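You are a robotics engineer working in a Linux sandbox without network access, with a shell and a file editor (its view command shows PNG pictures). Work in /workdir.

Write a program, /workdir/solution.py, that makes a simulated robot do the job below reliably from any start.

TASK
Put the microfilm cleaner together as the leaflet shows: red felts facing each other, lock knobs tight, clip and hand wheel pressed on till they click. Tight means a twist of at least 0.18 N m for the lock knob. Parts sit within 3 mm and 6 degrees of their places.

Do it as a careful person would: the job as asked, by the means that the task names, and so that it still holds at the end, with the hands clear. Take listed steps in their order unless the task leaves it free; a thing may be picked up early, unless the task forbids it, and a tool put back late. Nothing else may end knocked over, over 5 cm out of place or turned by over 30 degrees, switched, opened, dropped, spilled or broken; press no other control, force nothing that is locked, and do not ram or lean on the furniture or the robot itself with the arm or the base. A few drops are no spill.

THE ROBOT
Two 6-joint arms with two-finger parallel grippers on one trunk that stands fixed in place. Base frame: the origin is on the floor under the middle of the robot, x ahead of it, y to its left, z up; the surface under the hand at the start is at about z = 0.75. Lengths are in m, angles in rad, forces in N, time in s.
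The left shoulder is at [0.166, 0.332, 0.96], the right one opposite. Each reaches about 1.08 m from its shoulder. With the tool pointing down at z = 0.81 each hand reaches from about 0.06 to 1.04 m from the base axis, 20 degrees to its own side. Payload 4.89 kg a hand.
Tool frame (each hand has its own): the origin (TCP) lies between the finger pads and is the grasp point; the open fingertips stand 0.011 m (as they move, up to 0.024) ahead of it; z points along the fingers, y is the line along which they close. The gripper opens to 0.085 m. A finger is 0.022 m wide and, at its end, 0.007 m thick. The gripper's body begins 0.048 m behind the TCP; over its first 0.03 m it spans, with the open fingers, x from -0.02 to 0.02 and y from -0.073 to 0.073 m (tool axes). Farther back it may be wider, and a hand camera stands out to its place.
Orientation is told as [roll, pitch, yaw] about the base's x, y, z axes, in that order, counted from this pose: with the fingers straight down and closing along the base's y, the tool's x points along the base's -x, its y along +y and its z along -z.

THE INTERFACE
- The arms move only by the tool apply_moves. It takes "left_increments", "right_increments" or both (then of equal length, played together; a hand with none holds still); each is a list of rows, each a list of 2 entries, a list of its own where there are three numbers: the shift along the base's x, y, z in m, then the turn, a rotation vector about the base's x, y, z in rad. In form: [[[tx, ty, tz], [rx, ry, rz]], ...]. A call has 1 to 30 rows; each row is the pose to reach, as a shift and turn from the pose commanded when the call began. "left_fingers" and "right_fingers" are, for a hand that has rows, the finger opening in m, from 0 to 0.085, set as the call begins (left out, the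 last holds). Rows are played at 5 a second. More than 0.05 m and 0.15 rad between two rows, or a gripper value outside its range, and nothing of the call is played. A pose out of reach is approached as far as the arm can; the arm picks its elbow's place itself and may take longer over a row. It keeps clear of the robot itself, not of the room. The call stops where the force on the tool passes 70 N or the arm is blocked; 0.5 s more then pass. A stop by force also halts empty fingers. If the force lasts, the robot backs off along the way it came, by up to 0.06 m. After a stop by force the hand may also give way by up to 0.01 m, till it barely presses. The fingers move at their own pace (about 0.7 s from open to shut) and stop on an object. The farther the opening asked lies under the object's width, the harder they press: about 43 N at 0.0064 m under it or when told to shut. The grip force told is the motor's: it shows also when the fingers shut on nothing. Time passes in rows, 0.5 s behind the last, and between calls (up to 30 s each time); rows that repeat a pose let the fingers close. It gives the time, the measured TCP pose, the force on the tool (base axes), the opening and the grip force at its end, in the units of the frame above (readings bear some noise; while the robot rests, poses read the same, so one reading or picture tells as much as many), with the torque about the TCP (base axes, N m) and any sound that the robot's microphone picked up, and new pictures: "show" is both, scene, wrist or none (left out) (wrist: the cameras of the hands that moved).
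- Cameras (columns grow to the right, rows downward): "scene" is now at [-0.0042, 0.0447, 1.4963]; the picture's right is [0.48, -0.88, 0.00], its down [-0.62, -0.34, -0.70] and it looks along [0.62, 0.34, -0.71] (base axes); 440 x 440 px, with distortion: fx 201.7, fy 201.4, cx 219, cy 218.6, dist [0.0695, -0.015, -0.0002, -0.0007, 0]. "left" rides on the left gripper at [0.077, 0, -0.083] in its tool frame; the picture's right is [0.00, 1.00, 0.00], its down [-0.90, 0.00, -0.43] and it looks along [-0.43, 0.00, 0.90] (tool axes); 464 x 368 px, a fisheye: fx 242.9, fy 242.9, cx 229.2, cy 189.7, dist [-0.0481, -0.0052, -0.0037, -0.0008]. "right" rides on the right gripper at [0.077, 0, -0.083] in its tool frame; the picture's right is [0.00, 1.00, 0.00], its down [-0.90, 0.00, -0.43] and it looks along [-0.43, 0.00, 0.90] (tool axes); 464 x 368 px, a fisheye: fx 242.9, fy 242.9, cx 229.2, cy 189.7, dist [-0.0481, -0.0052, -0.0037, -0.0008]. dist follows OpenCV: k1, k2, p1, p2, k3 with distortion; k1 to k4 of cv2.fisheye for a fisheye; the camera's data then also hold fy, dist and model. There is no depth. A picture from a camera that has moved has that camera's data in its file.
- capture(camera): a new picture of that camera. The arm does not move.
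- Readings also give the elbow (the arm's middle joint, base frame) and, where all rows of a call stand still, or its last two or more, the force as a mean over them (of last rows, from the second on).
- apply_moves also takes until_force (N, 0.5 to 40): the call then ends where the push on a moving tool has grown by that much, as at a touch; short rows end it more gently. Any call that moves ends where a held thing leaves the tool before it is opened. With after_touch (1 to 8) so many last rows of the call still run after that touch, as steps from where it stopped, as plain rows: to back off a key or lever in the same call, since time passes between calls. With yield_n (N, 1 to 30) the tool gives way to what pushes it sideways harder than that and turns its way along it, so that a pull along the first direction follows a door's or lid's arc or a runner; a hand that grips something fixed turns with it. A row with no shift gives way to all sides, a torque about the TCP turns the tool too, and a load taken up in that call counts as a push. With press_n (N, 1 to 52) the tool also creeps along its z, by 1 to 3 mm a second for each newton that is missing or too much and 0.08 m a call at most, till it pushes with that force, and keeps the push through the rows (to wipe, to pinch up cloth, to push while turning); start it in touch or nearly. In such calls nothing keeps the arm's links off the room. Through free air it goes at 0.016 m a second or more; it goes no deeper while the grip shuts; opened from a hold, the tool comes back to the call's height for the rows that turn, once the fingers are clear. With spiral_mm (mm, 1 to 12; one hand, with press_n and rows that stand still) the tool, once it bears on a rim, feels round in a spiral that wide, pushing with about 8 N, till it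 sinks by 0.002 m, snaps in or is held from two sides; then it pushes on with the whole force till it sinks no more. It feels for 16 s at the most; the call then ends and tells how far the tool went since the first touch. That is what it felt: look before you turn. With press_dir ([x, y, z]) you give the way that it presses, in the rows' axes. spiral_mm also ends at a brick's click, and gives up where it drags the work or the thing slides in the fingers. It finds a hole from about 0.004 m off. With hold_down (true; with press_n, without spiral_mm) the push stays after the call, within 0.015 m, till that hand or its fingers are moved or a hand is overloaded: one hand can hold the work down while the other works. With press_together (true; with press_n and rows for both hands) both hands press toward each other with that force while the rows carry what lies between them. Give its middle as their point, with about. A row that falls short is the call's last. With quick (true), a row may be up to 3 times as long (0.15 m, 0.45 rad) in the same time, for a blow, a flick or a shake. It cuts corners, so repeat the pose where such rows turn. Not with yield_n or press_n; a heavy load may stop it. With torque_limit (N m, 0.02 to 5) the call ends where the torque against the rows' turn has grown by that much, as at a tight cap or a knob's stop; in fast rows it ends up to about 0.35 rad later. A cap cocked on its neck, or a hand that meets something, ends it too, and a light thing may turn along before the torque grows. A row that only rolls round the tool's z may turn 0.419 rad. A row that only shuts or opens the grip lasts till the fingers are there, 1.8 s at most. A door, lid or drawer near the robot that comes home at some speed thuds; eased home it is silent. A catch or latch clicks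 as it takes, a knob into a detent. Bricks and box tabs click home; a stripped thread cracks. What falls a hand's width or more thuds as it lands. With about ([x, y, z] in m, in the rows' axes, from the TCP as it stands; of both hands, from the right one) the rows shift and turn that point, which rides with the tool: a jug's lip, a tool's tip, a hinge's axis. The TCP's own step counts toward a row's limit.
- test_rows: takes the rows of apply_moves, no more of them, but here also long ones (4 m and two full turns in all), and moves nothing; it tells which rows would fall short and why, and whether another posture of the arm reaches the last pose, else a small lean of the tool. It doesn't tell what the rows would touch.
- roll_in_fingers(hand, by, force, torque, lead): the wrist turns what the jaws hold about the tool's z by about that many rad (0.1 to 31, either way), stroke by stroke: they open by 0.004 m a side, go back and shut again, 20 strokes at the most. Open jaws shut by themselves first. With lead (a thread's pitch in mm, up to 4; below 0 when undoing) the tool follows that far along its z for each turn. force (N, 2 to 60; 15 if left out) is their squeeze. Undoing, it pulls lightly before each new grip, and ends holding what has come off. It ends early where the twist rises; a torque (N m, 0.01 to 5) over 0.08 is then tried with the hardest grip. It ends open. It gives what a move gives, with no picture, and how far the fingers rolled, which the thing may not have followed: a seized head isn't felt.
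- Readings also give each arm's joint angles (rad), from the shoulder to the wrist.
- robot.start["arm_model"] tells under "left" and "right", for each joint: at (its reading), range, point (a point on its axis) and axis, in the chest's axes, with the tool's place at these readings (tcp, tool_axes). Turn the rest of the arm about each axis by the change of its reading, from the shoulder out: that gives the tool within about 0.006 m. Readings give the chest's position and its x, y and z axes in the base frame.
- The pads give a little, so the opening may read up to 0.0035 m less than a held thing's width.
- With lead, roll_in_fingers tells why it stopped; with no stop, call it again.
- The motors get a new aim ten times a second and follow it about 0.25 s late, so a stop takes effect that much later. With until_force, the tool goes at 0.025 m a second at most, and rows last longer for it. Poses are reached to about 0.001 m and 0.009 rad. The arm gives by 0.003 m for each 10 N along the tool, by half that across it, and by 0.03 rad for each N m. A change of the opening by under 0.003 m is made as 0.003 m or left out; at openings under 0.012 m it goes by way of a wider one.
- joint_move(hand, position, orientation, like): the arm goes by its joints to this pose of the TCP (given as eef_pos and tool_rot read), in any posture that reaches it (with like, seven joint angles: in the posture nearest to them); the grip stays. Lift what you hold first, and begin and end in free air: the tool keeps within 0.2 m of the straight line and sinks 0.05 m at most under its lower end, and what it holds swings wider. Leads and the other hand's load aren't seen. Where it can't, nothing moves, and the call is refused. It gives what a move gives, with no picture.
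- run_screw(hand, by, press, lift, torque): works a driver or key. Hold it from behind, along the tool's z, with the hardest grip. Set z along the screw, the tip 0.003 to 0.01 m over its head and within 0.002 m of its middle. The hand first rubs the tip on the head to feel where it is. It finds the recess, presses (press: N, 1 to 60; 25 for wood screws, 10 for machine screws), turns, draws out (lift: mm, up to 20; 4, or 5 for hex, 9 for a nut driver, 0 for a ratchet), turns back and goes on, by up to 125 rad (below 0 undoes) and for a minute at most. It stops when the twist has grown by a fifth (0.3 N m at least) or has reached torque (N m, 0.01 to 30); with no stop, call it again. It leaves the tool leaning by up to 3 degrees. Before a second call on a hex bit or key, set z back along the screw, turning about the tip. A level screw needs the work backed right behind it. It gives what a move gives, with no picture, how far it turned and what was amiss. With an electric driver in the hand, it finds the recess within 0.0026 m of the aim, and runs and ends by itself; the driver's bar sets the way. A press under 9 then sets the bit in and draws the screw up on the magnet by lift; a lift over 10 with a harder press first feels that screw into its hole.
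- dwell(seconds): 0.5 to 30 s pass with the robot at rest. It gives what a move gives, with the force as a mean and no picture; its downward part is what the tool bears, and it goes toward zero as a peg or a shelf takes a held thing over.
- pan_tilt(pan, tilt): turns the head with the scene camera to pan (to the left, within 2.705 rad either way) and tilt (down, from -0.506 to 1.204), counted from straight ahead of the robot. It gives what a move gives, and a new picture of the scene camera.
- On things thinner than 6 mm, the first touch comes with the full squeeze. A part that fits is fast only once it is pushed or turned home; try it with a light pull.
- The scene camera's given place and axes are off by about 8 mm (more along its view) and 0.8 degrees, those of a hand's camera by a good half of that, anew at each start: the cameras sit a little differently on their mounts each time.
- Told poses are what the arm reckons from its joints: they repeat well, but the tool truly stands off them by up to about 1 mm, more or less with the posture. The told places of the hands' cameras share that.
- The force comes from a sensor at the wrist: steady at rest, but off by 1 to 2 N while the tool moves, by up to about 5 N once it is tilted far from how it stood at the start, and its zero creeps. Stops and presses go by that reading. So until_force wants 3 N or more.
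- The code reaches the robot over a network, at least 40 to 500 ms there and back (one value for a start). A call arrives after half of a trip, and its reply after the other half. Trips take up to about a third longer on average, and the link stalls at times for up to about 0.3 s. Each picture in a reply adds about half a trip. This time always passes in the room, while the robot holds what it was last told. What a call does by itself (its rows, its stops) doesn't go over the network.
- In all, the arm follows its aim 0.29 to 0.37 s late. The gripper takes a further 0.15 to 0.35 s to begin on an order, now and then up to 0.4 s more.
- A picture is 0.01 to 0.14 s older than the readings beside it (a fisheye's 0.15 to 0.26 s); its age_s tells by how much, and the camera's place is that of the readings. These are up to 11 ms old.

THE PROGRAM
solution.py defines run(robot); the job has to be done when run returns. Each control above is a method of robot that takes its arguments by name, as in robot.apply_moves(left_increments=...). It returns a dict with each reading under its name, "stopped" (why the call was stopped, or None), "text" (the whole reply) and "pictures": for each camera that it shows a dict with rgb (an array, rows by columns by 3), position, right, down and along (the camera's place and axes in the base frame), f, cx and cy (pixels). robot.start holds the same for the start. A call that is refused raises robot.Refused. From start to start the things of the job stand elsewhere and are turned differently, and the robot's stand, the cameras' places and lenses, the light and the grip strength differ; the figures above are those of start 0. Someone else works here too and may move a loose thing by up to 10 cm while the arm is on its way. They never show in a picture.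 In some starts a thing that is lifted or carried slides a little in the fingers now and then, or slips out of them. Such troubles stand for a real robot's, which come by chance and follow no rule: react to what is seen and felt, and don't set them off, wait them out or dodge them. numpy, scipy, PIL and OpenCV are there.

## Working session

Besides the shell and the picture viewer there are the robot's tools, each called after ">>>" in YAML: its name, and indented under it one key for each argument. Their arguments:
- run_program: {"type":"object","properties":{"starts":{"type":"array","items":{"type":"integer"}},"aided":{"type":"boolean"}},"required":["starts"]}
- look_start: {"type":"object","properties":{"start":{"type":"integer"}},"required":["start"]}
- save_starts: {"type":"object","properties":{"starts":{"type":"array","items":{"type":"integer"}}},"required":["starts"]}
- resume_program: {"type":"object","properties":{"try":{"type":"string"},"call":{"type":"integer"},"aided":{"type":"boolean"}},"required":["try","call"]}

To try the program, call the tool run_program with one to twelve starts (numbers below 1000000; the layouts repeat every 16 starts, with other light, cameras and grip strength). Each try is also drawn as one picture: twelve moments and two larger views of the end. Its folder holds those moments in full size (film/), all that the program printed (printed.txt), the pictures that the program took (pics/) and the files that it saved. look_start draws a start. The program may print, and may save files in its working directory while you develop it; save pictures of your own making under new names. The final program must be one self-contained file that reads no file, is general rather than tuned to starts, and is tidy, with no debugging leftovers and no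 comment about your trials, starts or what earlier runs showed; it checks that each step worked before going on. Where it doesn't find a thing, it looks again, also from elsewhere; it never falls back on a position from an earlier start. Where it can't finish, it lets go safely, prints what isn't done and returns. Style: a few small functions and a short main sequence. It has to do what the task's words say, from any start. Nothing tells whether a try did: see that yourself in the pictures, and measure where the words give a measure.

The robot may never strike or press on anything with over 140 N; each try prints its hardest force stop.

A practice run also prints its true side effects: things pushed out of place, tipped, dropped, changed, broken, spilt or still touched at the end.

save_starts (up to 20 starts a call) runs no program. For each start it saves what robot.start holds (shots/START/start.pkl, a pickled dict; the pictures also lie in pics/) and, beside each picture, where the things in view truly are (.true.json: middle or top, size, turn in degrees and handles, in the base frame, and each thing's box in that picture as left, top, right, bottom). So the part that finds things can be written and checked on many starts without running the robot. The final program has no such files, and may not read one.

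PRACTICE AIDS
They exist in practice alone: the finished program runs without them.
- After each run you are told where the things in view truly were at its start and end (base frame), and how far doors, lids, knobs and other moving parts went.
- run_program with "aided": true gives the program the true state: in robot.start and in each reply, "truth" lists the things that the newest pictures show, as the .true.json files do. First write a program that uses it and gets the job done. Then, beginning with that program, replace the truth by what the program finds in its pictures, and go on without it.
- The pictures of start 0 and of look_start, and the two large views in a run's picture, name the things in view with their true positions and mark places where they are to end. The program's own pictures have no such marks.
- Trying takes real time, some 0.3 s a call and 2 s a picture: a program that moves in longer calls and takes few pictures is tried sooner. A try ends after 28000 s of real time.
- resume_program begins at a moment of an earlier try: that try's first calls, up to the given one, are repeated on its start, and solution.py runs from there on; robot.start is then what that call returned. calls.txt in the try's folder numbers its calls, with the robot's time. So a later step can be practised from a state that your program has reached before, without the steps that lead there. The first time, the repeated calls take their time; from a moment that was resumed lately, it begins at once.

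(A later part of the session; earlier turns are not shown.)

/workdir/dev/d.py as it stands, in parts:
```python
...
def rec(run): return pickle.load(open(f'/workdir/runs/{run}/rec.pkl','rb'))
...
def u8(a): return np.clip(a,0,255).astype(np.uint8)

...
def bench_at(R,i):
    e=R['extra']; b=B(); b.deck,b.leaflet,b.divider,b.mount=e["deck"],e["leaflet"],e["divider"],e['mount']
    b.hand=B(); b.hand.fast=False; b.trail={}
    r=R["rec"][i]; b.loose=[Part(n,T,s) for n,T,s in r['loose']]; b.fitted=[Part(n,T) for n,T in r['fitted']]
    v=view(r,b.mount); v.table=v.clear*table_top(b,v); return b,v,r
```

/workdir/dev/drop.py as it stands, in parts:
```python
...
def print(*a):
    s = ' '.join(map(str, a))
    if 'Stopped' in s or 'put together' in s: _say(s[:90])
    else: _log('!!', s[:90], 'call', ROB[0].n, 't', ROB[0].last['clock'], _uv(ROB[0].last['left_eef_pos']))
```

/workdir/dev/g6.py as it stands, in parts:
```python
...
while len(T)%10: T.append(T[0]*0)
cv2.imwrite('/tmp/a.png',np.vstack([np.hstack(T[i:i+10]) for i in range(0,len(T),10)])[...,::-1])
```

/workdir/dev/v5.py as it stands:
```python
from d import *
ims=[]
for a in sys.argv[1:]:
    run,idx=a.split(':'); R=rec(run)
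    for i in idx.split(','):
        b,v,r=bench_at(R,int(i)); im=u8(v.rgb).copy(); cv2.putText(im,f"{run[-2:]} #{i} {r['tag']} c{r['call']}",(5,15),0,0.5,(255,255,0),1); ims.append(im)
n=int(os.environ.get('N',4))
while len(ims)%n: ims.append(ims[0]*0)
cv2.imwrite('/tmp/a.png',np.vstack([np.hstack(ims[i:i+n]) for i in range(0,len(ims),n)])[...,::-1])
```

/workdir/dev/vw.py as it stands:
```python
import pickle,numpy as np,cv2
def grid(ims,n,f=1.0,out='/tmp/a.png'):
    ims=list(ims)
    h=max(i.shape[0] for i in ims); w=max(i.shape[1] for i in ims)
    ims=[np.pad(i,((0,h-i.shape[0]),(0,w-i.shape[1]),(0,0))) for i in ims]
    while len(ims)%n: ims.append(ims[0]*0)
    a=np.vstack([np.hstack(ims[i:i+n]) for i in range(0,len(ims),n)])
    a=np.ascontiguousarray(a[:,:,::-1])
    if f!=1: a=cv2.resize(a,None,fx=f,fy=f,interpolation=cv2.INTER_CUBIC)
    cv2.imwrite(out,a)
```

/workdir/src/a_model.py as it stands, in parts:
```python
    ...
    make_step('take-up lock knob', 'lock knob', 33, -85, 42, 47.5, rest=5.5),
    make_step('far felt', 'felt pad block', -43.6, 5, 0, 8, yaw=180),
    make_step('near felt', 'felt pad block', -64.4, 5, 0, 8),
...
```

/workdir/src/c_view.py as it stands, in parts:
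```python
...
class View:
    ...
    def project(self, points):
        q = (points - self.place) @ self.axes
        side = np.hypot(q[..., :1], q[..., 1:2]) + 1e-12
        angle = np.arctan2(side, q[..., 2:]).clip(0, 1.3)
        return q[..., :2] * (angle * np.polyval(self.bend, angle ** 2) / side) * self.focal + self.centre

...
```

```bash
cd /workdir; cat > dev/z1.py <<'E'
from d import *
ims=[]; name=sys.argv[1]; H=int(os.environ.get('H',40)); f=360/2/H
for a in sys.argv[2:]:
    run,idx=a.split(':'); R=rec(run)
    for i in idx.split(','):
        b,v,r=bench_at(R,int(i)); t=min([t for t in r['truth'] if name in t['name']],key=lambda t:np.linalg.norm((t['centre']-v.hand[:3,3])[:2]))
        c=v.project(np.array(t['centre'])); M=np.array([[f,0,f*(H-c[0])],[0,f,f*(H-c[1])]])
        im=cv2.warpAffine(u8(v.rgb*float(os.environ.get('G',1))),M,(360,360),flags=cv2.INTER_CUBIC); cv2.putText(im,f"{run[-3:]} #{i} tilt {t['tilt']} yaw {t['yaw']}",(5,15),0,0.5,(255,255,0),1); ims.append(im)
n=5
while len(ims)%n: ims.append(ims[0]*0)
cv2.imwrite('/tmp/a.png',np.vstack([np.hstack(ims[i:i+n]) for i in range(0,len(ims),n)])[...,::-1])
E
H=50 python3 dev/z1.py felt 022_start112:77,78,103,108,109 022_start132:73,74,79,84,85
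```

```text
(no output)
```

View /tmp/a.png

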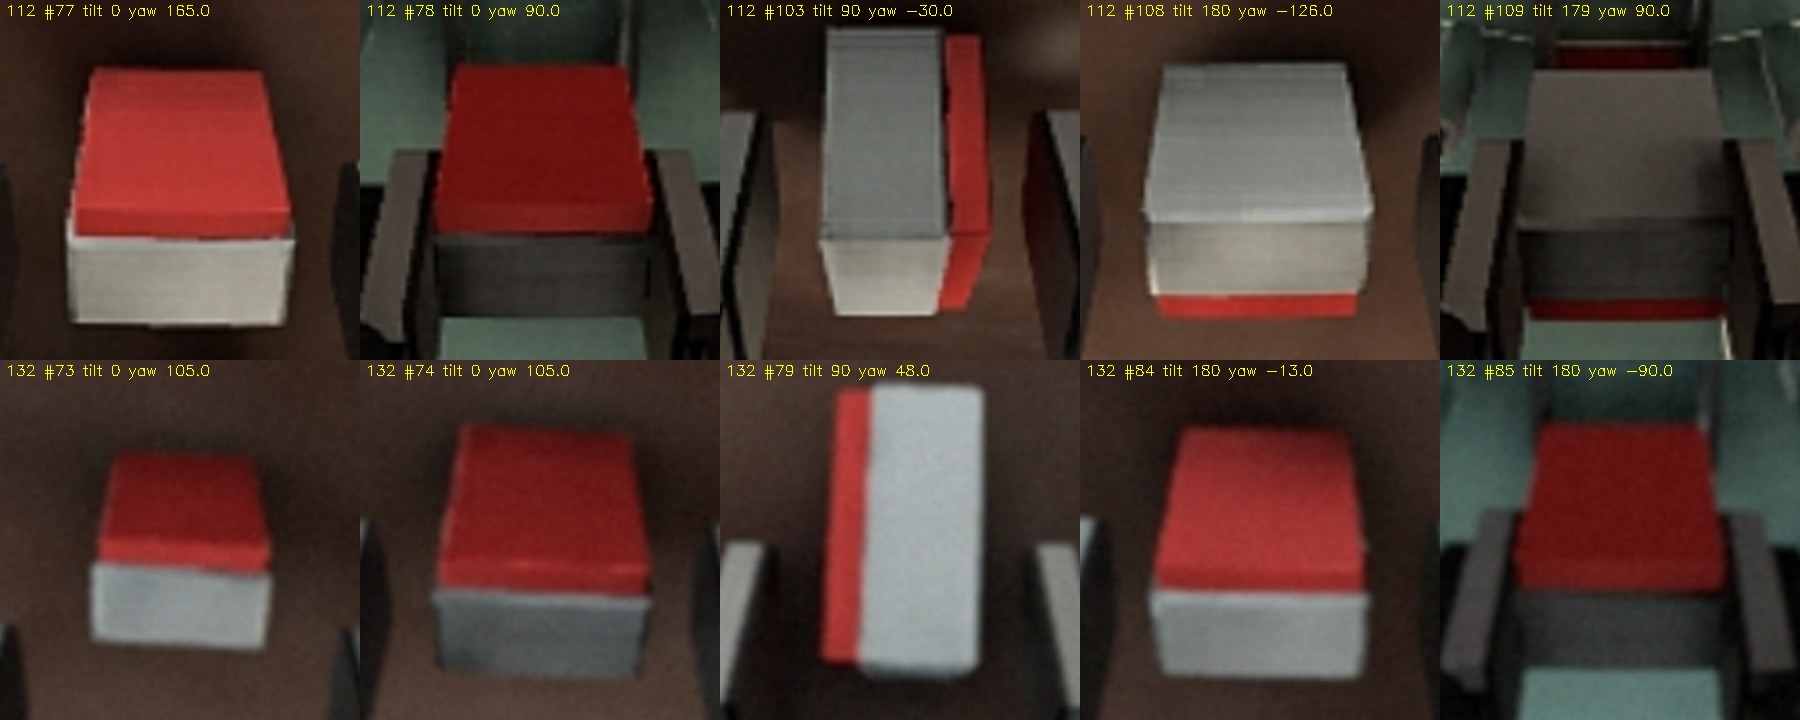

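```bash
cd /workdir; f(){ echo == $1; awk "/DROP $2/{p=1} p" runs/022_start$1/log.txt | grep -v "in place.*None" | cut -c1-150 | head -$3; }; f 111 take-up 14; f 131 "take-up lock" 22; f 132 "pad clip" 22; f 134 "film roll" 20
```

```text
== 111
   DROP take-up platter [ -13. -139.   70.]
!! take-up platter: drop call 61 t 106.0 [ -14. -139.   69.]
take-up platter t 125.5 call 70 #25 spot [ -14. -139.  -10.] -> [  -6. -181.   11.] views 3 | true [ 0.2 -0.3  0.1] tilt 28/28 dyaw -0.5 loose 11
    measure 0.75  | true [-0.2 -0.1  0.2] tilt 28/28 dyaw -0.1
!! take-up platter: the fingers met something on their way down call 74 t 138.3 [  -6. -190.   52.]
take-up platter t 156.3 call 81 #29 spot [  -6. -181.   11.] -> [  -6. -181.   11.] views 3 | true [ 0.4 -0.1 -0.1] tilt 28/28 dyaw 3.0 loose 11
    measure 0.74  | true [-0.1 -0.4  0.2] tilt 28/28 dyaw 0.9
!! take-up platter: the fingers met something on their way down call 85 t 169.4 [  -6. -189.   53.]
take-up platter t 187.5 call 92 #33 spot [  -6. -181.   11.] -> [  -6. -181.   11.] views 3 | true [ 0.6 -0.1 -0.2] tilt 28/28 dyaw 2.5 loose 11
    measure 0.73  | true [-0.1 -0.6  0.1] tilt 28/28 dyaw 0.4
!! take-up platter: the fingers met something on their way down call 96 t 200.4 [  -7. -189.   53.]
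calibrated [-4.7 -3.2 -3.8 -6.  -3.6 -3.8] 0.43
take-up platter t 246.6 call 121 #45 spot [  -6. -181.   12.] -> [  -6. -181.   11.] views 3 | true [-0.   0.2 -0. ] tilt 29/28 dyaw -1.1 loose 11
    measure 0.73  | true [0.2 0.  0.3] tilt 29/28 dyaw 0.8
== 131
   DROP take-up lock knob [ 73. 346.  50.]
!! take-up lock knob: drop call 231 t 492.3 [ 73. 347.  50.]
take-up lock knob t 513.2 call 240 #65 spot [ 77. 349. -20.] -> [122. 349. -19.] views 3 loose 7
    measure 0.65 
    measure 0.67 
    load [0.69, 0.72, 0.24, 0.22] #68   | true [-0.1 -0.8 -2.8] tilt 180/0
    lower True [ 0.4 -0.6  2.7] call 251
!! take-up lock knob: the knob does not come tight call 308 t 697.8 [ 32. -85.  70.]
    in place take-up lock knob 3 (False_, (0.86), 0.62, ' | true [-0.7  0.1 -2.4] tilt 180/0') #71
take-up lock knob t 718.9 call 316 #71 spot [ 33. -85.  51.] -> [ 32. -85.  59.] views 3 | true [-0.7  0.1 -2.4] tilt 180/0 loose 7
    measure 0.61  | true [-0.   0.3 -2.6] tilt 180/1
    measure 0.61  | true [-0.1  0.3 -2.5] tilt 180/2
    load [0.58, 0.57, 0.24, 0.23] #74   | true [-0.3 -0.1 -3. ] tilt 178/0
    lower True [-1.3  0.1  3.1] call 327
!! take-up lock knob: the knob does not come tight call 384 t 897.7 [ 34. -85.  70.]
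take-up lock knob t 917.0 call 391 #77 spot [ 33. -85.  51.] -> None loose 6
take-up lock knob t 953.7 call 407 #85 spot [ 38.  10. -10.] -> None loose 5
!! take-up lock knob: the part was not found call 407 t 953.7 [ 22.  41. 102.]
calibrated [-1.1 -2.  -8.2 -2.2  5.3  3.1] 0.43
take-up lock knob t 1004.7 call 432 #96 spot [ 33. -85.  51.] -> None loose 5
take-up lock knob t 1041.5 call 448 #104 spot [ 38.  10. -10.] -> None loose 5
!! take-up lock knob: the part was not found call 448 t 1041.5 [ 22.  41. 102.]
== 132
   DROP pad clip [-68.  68.  95.]
!! pad clip: drop call 430 t 1014.0 [-69.  68.  95.]
pad clip t 1033.5 call 439 #113 spot [-69.  68. -24.] -> [-77. 113.   6.] views 3 | true [ 0.7 -0.1 -0.3] tilt 0/0 dyaw -0.5 loose 4
    ferry pad clip None
!! pad clip: the part cannot be reached call 439 t 1033.5 [-85.  98. 102.]
pad clip t 1052.9 call 446 #116 spot [-77. 113.   6.] -> [-77. 112.   6.] views 3 | true [ 0.4 -0.  -0.2] tilt 0/0 dyaw -0.5 loose 4
    ferry pad clip None
!! pad clip: the part cannot be reached call 446 t 1052.9 [-97. 140. 101.]
pad clip t 1072.2 call 453 #119 spot [-77. 112.   6.] -> [-77. 112.   6.] views 3 | true [ 0.5 -0.2 -0.2] tilt 0/0 dyaw -0.5 loose 4
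    ferry pad clip None
!! pad clip: the part cannot be reached call 453 t 1072.2 [-96. 141. 101.]
calibrated [ 1.5 -3.1 -6.4 -4.5  4.  -6.9] 0.27
pad clip t 1124.2 call 478 #130 spot [-77. 113.   6.] -> [-77. 112.   6.] views 3 | true [ 0.2  0.1 -0.1] tilt 0/0 dyaw -0.5 loose 4
    ferry pad clip None
!! pad clip: the part cannot be reached call 478 t 1124.2 [-96. 140. 102.]
pad clip t 1143.4 call 485 #133 spot [-77. 112.   6.] -> [-76. 112.   6.] views 3 | true [ 0.2 -0.2 -0.1] tilt 0/0 dyaw -0.4 loose 4
    ferry pad clip None
!! pad clip: the part cannot be reached call 485 t 1143.4 [-96. 140. 102.]
pad clip t 1162.7 call 492 #136 spot [-76. 112.   6.] -> [-77. 112.   6.] views 3 | true [ 0.4  0.  -0.2] tilt 0/0 dyaw -0.5 loose 4
    ferry pad clip None
!! pad clip: the part cannot be reached call 492 t 1162.7 [-96. 140. 102.]
pad clip t 1182.0 call 499 #139 spot [-77. 112.   6.] -> [-77. 112.   6.] views 3 | true [ 0.3 -0.2 -0.1] tilt 0/0 dyaw -0.5 loose 4
== 134
   DROP film roll [-57. -81.  92.]
!! film roll: drop call 101 t 177.8 [-58. -81.  92.]
film roll t 194.7 call 110 #36 spot [-57. -81. -12.] -> None loose 8
film roll t 227.8 call 126 #44 spot [  -4. -176.  -10.] -> None loose 8
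film roll t 244.4 call 132 #47 spot [-94. -26. -10.] -> [-97. -89. -36.] views 3 | true [ -12.4 -269.    42.7] tilt 90/104 loose 11
    ferry film roll None
!! film roll: the part cannot be reached call 132 t 244.4 [-103.    7.  102.]
film roll t 263.1 call 139 #50 spot [-97. -89. -36.] -> None loose 10
film roll t 279.4 call 145 #53 spot [-59.  46. -38.] -> [-65. 122. -45.] views 3 | true [ 122.8 -373.    -2.9] tilt 90/99 loose 9
    ferry film roll None
!! film roll: the part cannot be reached call 145 t 279.4 [-73.  78. 102.]
film roll t 297.1 call 152 #56 spot [-65. 122. -45.] -> None loose 8
film roll t 330.9 call 168 #64 spot [  -4. -176.  -10.] -> None loose 8
film roll t 347.5 call 174 #67 spot [ -76. -170.  -10.] -> None loose 8
film roll t 364.1 call 180 #70 spot [-94. -50. -10.] -> None loose 8
film roll t 379.9 call 186 #73 spot [ -94. -104.  -10.] -> None loose 8
film roll t 396.3 call 192 #76 spot [-94.  28. -10.] -> [-57.  20. -39.] views 3 | true [  41.7 -339.9   24.6] tilt 90/111 loose 10
    ferry film roll None
    ferry film roll None
!! film roll: the part cannot be reached call 192 t 396.3 [-106.   60.  102.]
```

```bash
cd /workdir; python3 dev/v5.py 022_start111:23,24,26 022_start132:111,112 022_start134:34,37,39; cp /tmp/a.png /tmp/b.png; H=45 python3 dev/z1.py knob 022_start131:60,61,68,69,70 022_start131:71,72,75,76,77;  cat > dev/dr.py <<'E'
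"""outcome of every drop"""
from d import *
import re
for run in sum((runs(p) for p in sys.argv[1:]),[]):
    L=open(f'runs/{run}/log.txt').read().split('\n')
    for i,l in enumerate(L):
        if l.startswith('!!') and ('drop' in l or 'left the tool' in l or 'slipped' in l):
            w=l[3:].split(':')[0]; rest=[]
            for m in L[i+1:]:
                if re.match(r'[a-z\- ]+ t \d',m):
                    if m.startswith(w): rest.append(m)
                    elif not m.startswith('far felt'): break
                elif m.startswith('!!'): rest.append(m)
            f=[m for m in rest if 'views' in m][:1]
            print(run[-3:],w[:16].ljust(16),l[l.rindex('['):],'->',re.sub(r' \| true \[.*?\]| views.| loose.*| dyaw.*','',f[0].split('->')[1]) if f else None,'looks',sum('->' in m for m in rest),'none',sum('None' in m for m in rest),{m.split(':')[1][:34] for m in rest if m.startswith('!!') and ':' in m} or '')
E
python3 dev/dr.py 020 021 022 | sed 's/\. / /g; s/  */ /g' | cut -c1-170
```

```text
t72 far felt [-161 -122 66.] -> [-127 -143 -14.]3 tilt 90/88 looks 6 none 0 {' row 18 '}
t72 far felt [-153 -68 71.] -> [-118 -76 -14.]3 tilt 90/89 looks 3 none 0 
t77 film roll [-173 -305 41.] -> [-167 -304 -13.]3 tilt 0/0 looks 1 none 0 
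t77 take-up lock kno [ -96 -378 35.] -> [ -94 -376 -21.]3 tilt 0/0 looks 1 none 0 
t69 feed platter [106 227 108.] -> [128 270 -11.]3 tilt 0/0 looks 1 none 0 
t70 take-up lock kno [ 45 -283 48.] -> [ 55 -313 -21.]3 tilt 0/0 looks 1 none 0 
t70 dust roller [-12 218 58.] -> [ 8 264 -10.]3 tilt 0/0 looks 1 none 0 
111 feed platter [-191 281 63.] -> [-278 324 -10.]3 tilt 0/0 looks 9 none 6 {' the feed platter could not be fit'}
119 film roll [-34 -54 110.] -> [-28 -91 30.]3 tilt 83/97 looks 2 none 0 
148 take-up lock kno [ 141 -505 27.] -> [ 127 -542 -21.]3 tilt 0/0 looks 2 none 0 
111 take-up platter [ -14 -139 69.] -> [ -6 -181 11.]3 tilt 28/28 looks 11 none 0 {' the fingers met something on thei', ' the take-up platter could not be '}
112 feed platter [120 418 56.] -> [157 420 -11.]3 tilt 0/0 looks 1 none 0 
112 take-up platter [ 43 -127 96.] -> [ 57 -187 9.]3 tilt 26/25 looks 1 none 0 
112 empty core [23 45 95.] -> [-5 9 25.]3 tilt 90/90 looks 2 none 0 
112 take-up lock kno [ 15 238 49.] -> [ 49 204 -21.]3 tilt 0/0 looks 1 none 0 
112 near felt [-66 4 99.] -> [-297 199 -15.]3 tilt 90/90 looks 4 none 1 
112 guide roller [-37 233 60.] -> [-37 378 -17.]3 tilt 90/88 looks 2 none 0 
128 film roll [32 85 92.] -> [34 85 23.]3 tilt 0/0 looks 1 none 0 
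128 feed lock knob [-177 -189 53.] -> [-210 -240 -21.]3 tilt 0/0 looks 1 none 0 
128 far felt [-61 5 82.] -> [-122 37 -15.]3 tilt 90/90 looks 2 none 0 
128 pad clip [ 62 236 47.] -> [ 85 282 -24.]3 tilt 0/0 looks 1 none 0 
128 guide roller [-44 104 100.] -> [ 18 251 -15.]3 tilt 90/81 looks 3 none 1 
129 feed platter [33 85 94.] -> [-2 73 9.]3 tilt 29/151 looks 2 none 0 {' the part cannot be reached call 5'}
129 feed lock knob [ 27 239 54.] -> [ 30 265 -21.]3 tilt 0/0 looks 1 none 0 
129 take-up lock kno [ -8 -332 53.] -> [ -26 -361 -21.]3 tilt 0/0 looks 1 none 0 
129 near felt [-67 5 99.] -> [-246 0 -18.]3 tilt 90/91 looks 3 none 1 
129 guide roller [-35 67 105.] -> [ 5 119 26.]3 tilt 0/0 looks 1 none 0 
130 feed platter [ 33 106 97.] -> [ 29 185 9.]3 tilt 26/26 looks 1 none 0 
130 take-up platter [ 67 -160 81.] -> [ 93 -193 15.]3 tilt 37/37 looks 2 none 0 
130 film roll [ 66 -85 95.] -> [ 77 -138 17.]3 tilt 6/0 looks 6 none 2 {' the part is no longer where it wa', ' the part cannot be reached call 2'}
130 empty core [ 33 -85 92.] -> [ 33 -85 24.]3 tilt 0/0 looks 1 none 0 
130 take-up lock kno [ 32 -85 89.] -> [ 33 -85 56.]3 tilt 0/0 looks 1 none 0 
130 near felt [ -85 -212 66.] -> [ -68 -277 -17.]3 tilt 90/80 looks 3 none 1 
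130 hand wheel [ -54 -126 60.] -> [ -54 -126 24.]3 tilt 0/0 looks 7 none 0 {' the part does not seem to sit in '}
131 feed platter [ 56 249 63.] -> [ 64 295 -10.]3 tilt 0/0 looks 1 none 0 
131 empty core [ 33 -85 93.] -> [ -4 -47 23.]3 tilt 13/13 looks 1 none 0 
131 feed lock knob [ 78 -256 48.] -> [ 93 -292 -21.]3 tilt 0/0 looks 1 none 0 
131 take-up lock kno [ 73 347 50.] -> [122 349 -19.]3 looks 20 none 18 {' the part was not found call 407 t', ' the part was not found call 517 t', ' the part was not fou
132 feed platter [ -9 236 58.] -> [-25 289 -10.]3 tilt 0/0 looks 1 none 0 
132 empty core [ 34 149 87.] -> [-121 223 -5.]3 tilt 90/90 looks 3 none 1 
132 far felt [ -20 -257 66.] -> [ -26 -286 -15.]3 tilt 90/89 looks 2 none 0 
132 near felt [-67 5 99.] -> [-212 -60 -20.]3 tilt 90/90 looks 3 none 1 
132 pad clip [-69 68 95.] -> [-77 113 6.]3 tilt 0/0 looks 11 none 0 {' the part cannot be reached call 4', ' the pad clip could not be fitted.', ' the part cannot be reac
133 take-up platter [ 32 -85 94.] -> [ 42 -121 46.]3 tilt 37/37 looks 3 none 1 
133 film roll [32 85 92.] -> [33 85 23.]3 tilt 0/0 looks 1 none 0 
133 near felt [ 80 -360 66.] -> [ 94 -361 -10.]3 tilt 0/0 looks 1 none 0 
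133 pad clip [-54 5 92.] -> [-54 6 48.]3 tilt 0/0 looks 1 none 0 
133 dust roller [-54 110 87.] -> [-12 139 17.]3 tilt 90/90 looks 2 none 0 
134 feed platter [-19 199 62.] -> [-39 244 -11.]3 tilt 0/0 looks 1 none 0 
134 take-up platter [ 32 -85 94.] -> [ 33 -85 22.]3 tilt 0/0 looks 1 none 0 
134 film roll [-58 -81 92.] -> [-97 -89 -36.]3 tilt 90/104 looks 34 none 23 {' the part cannot be reached call 4', ' the part cannot be reached call 2', ' the part cannot
135 feed platter [ 24 -81 97.] -> [ 22 -194 7.]3 tilt 23/22 looks 1 none 0 
135 take-up platter [ -3 14 104.] -> [10 39 42.]3 tilt 30/30 looks 2 none 0 
135 take-up lock kno [ 129 -368 57.] -> [ 219 -365 -14.]3 tilt 89/90 looks 3 none 0 {' drop call 349 t 757.9 [-150 -178'}
135 far felt [-150 -178 66.] -> [-162 -232 -10.]3 tilt 0/0 looks 1 none 0 
135 near felt [ 28 -328 66.] -> [ 66 -364 -15.]3 tilt 90/89 looks 3 none 0 
135 pad clip [-164 122 47.] -> [-193 158 -24.]3 tilt 0/0 looks 1 none 0 
135 dust roller [-36 147 69.] -> [-20 177 -11.]3 tilt 0/0 looks 5 none 0 {' the fingers met something on thei'}
135 guide roller [-6 74 95.] -> [ 14 122 27.]3 tilt 0/8 looks 39 none 38 {' the part was not found call 893 t', ' the part was not found call 810 t', ' the part was not f
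135 hand wheel [ 111 -294 47.] -> [ 143 -323 -10.]3 tilt 0/0 looks 1 none 0 
```

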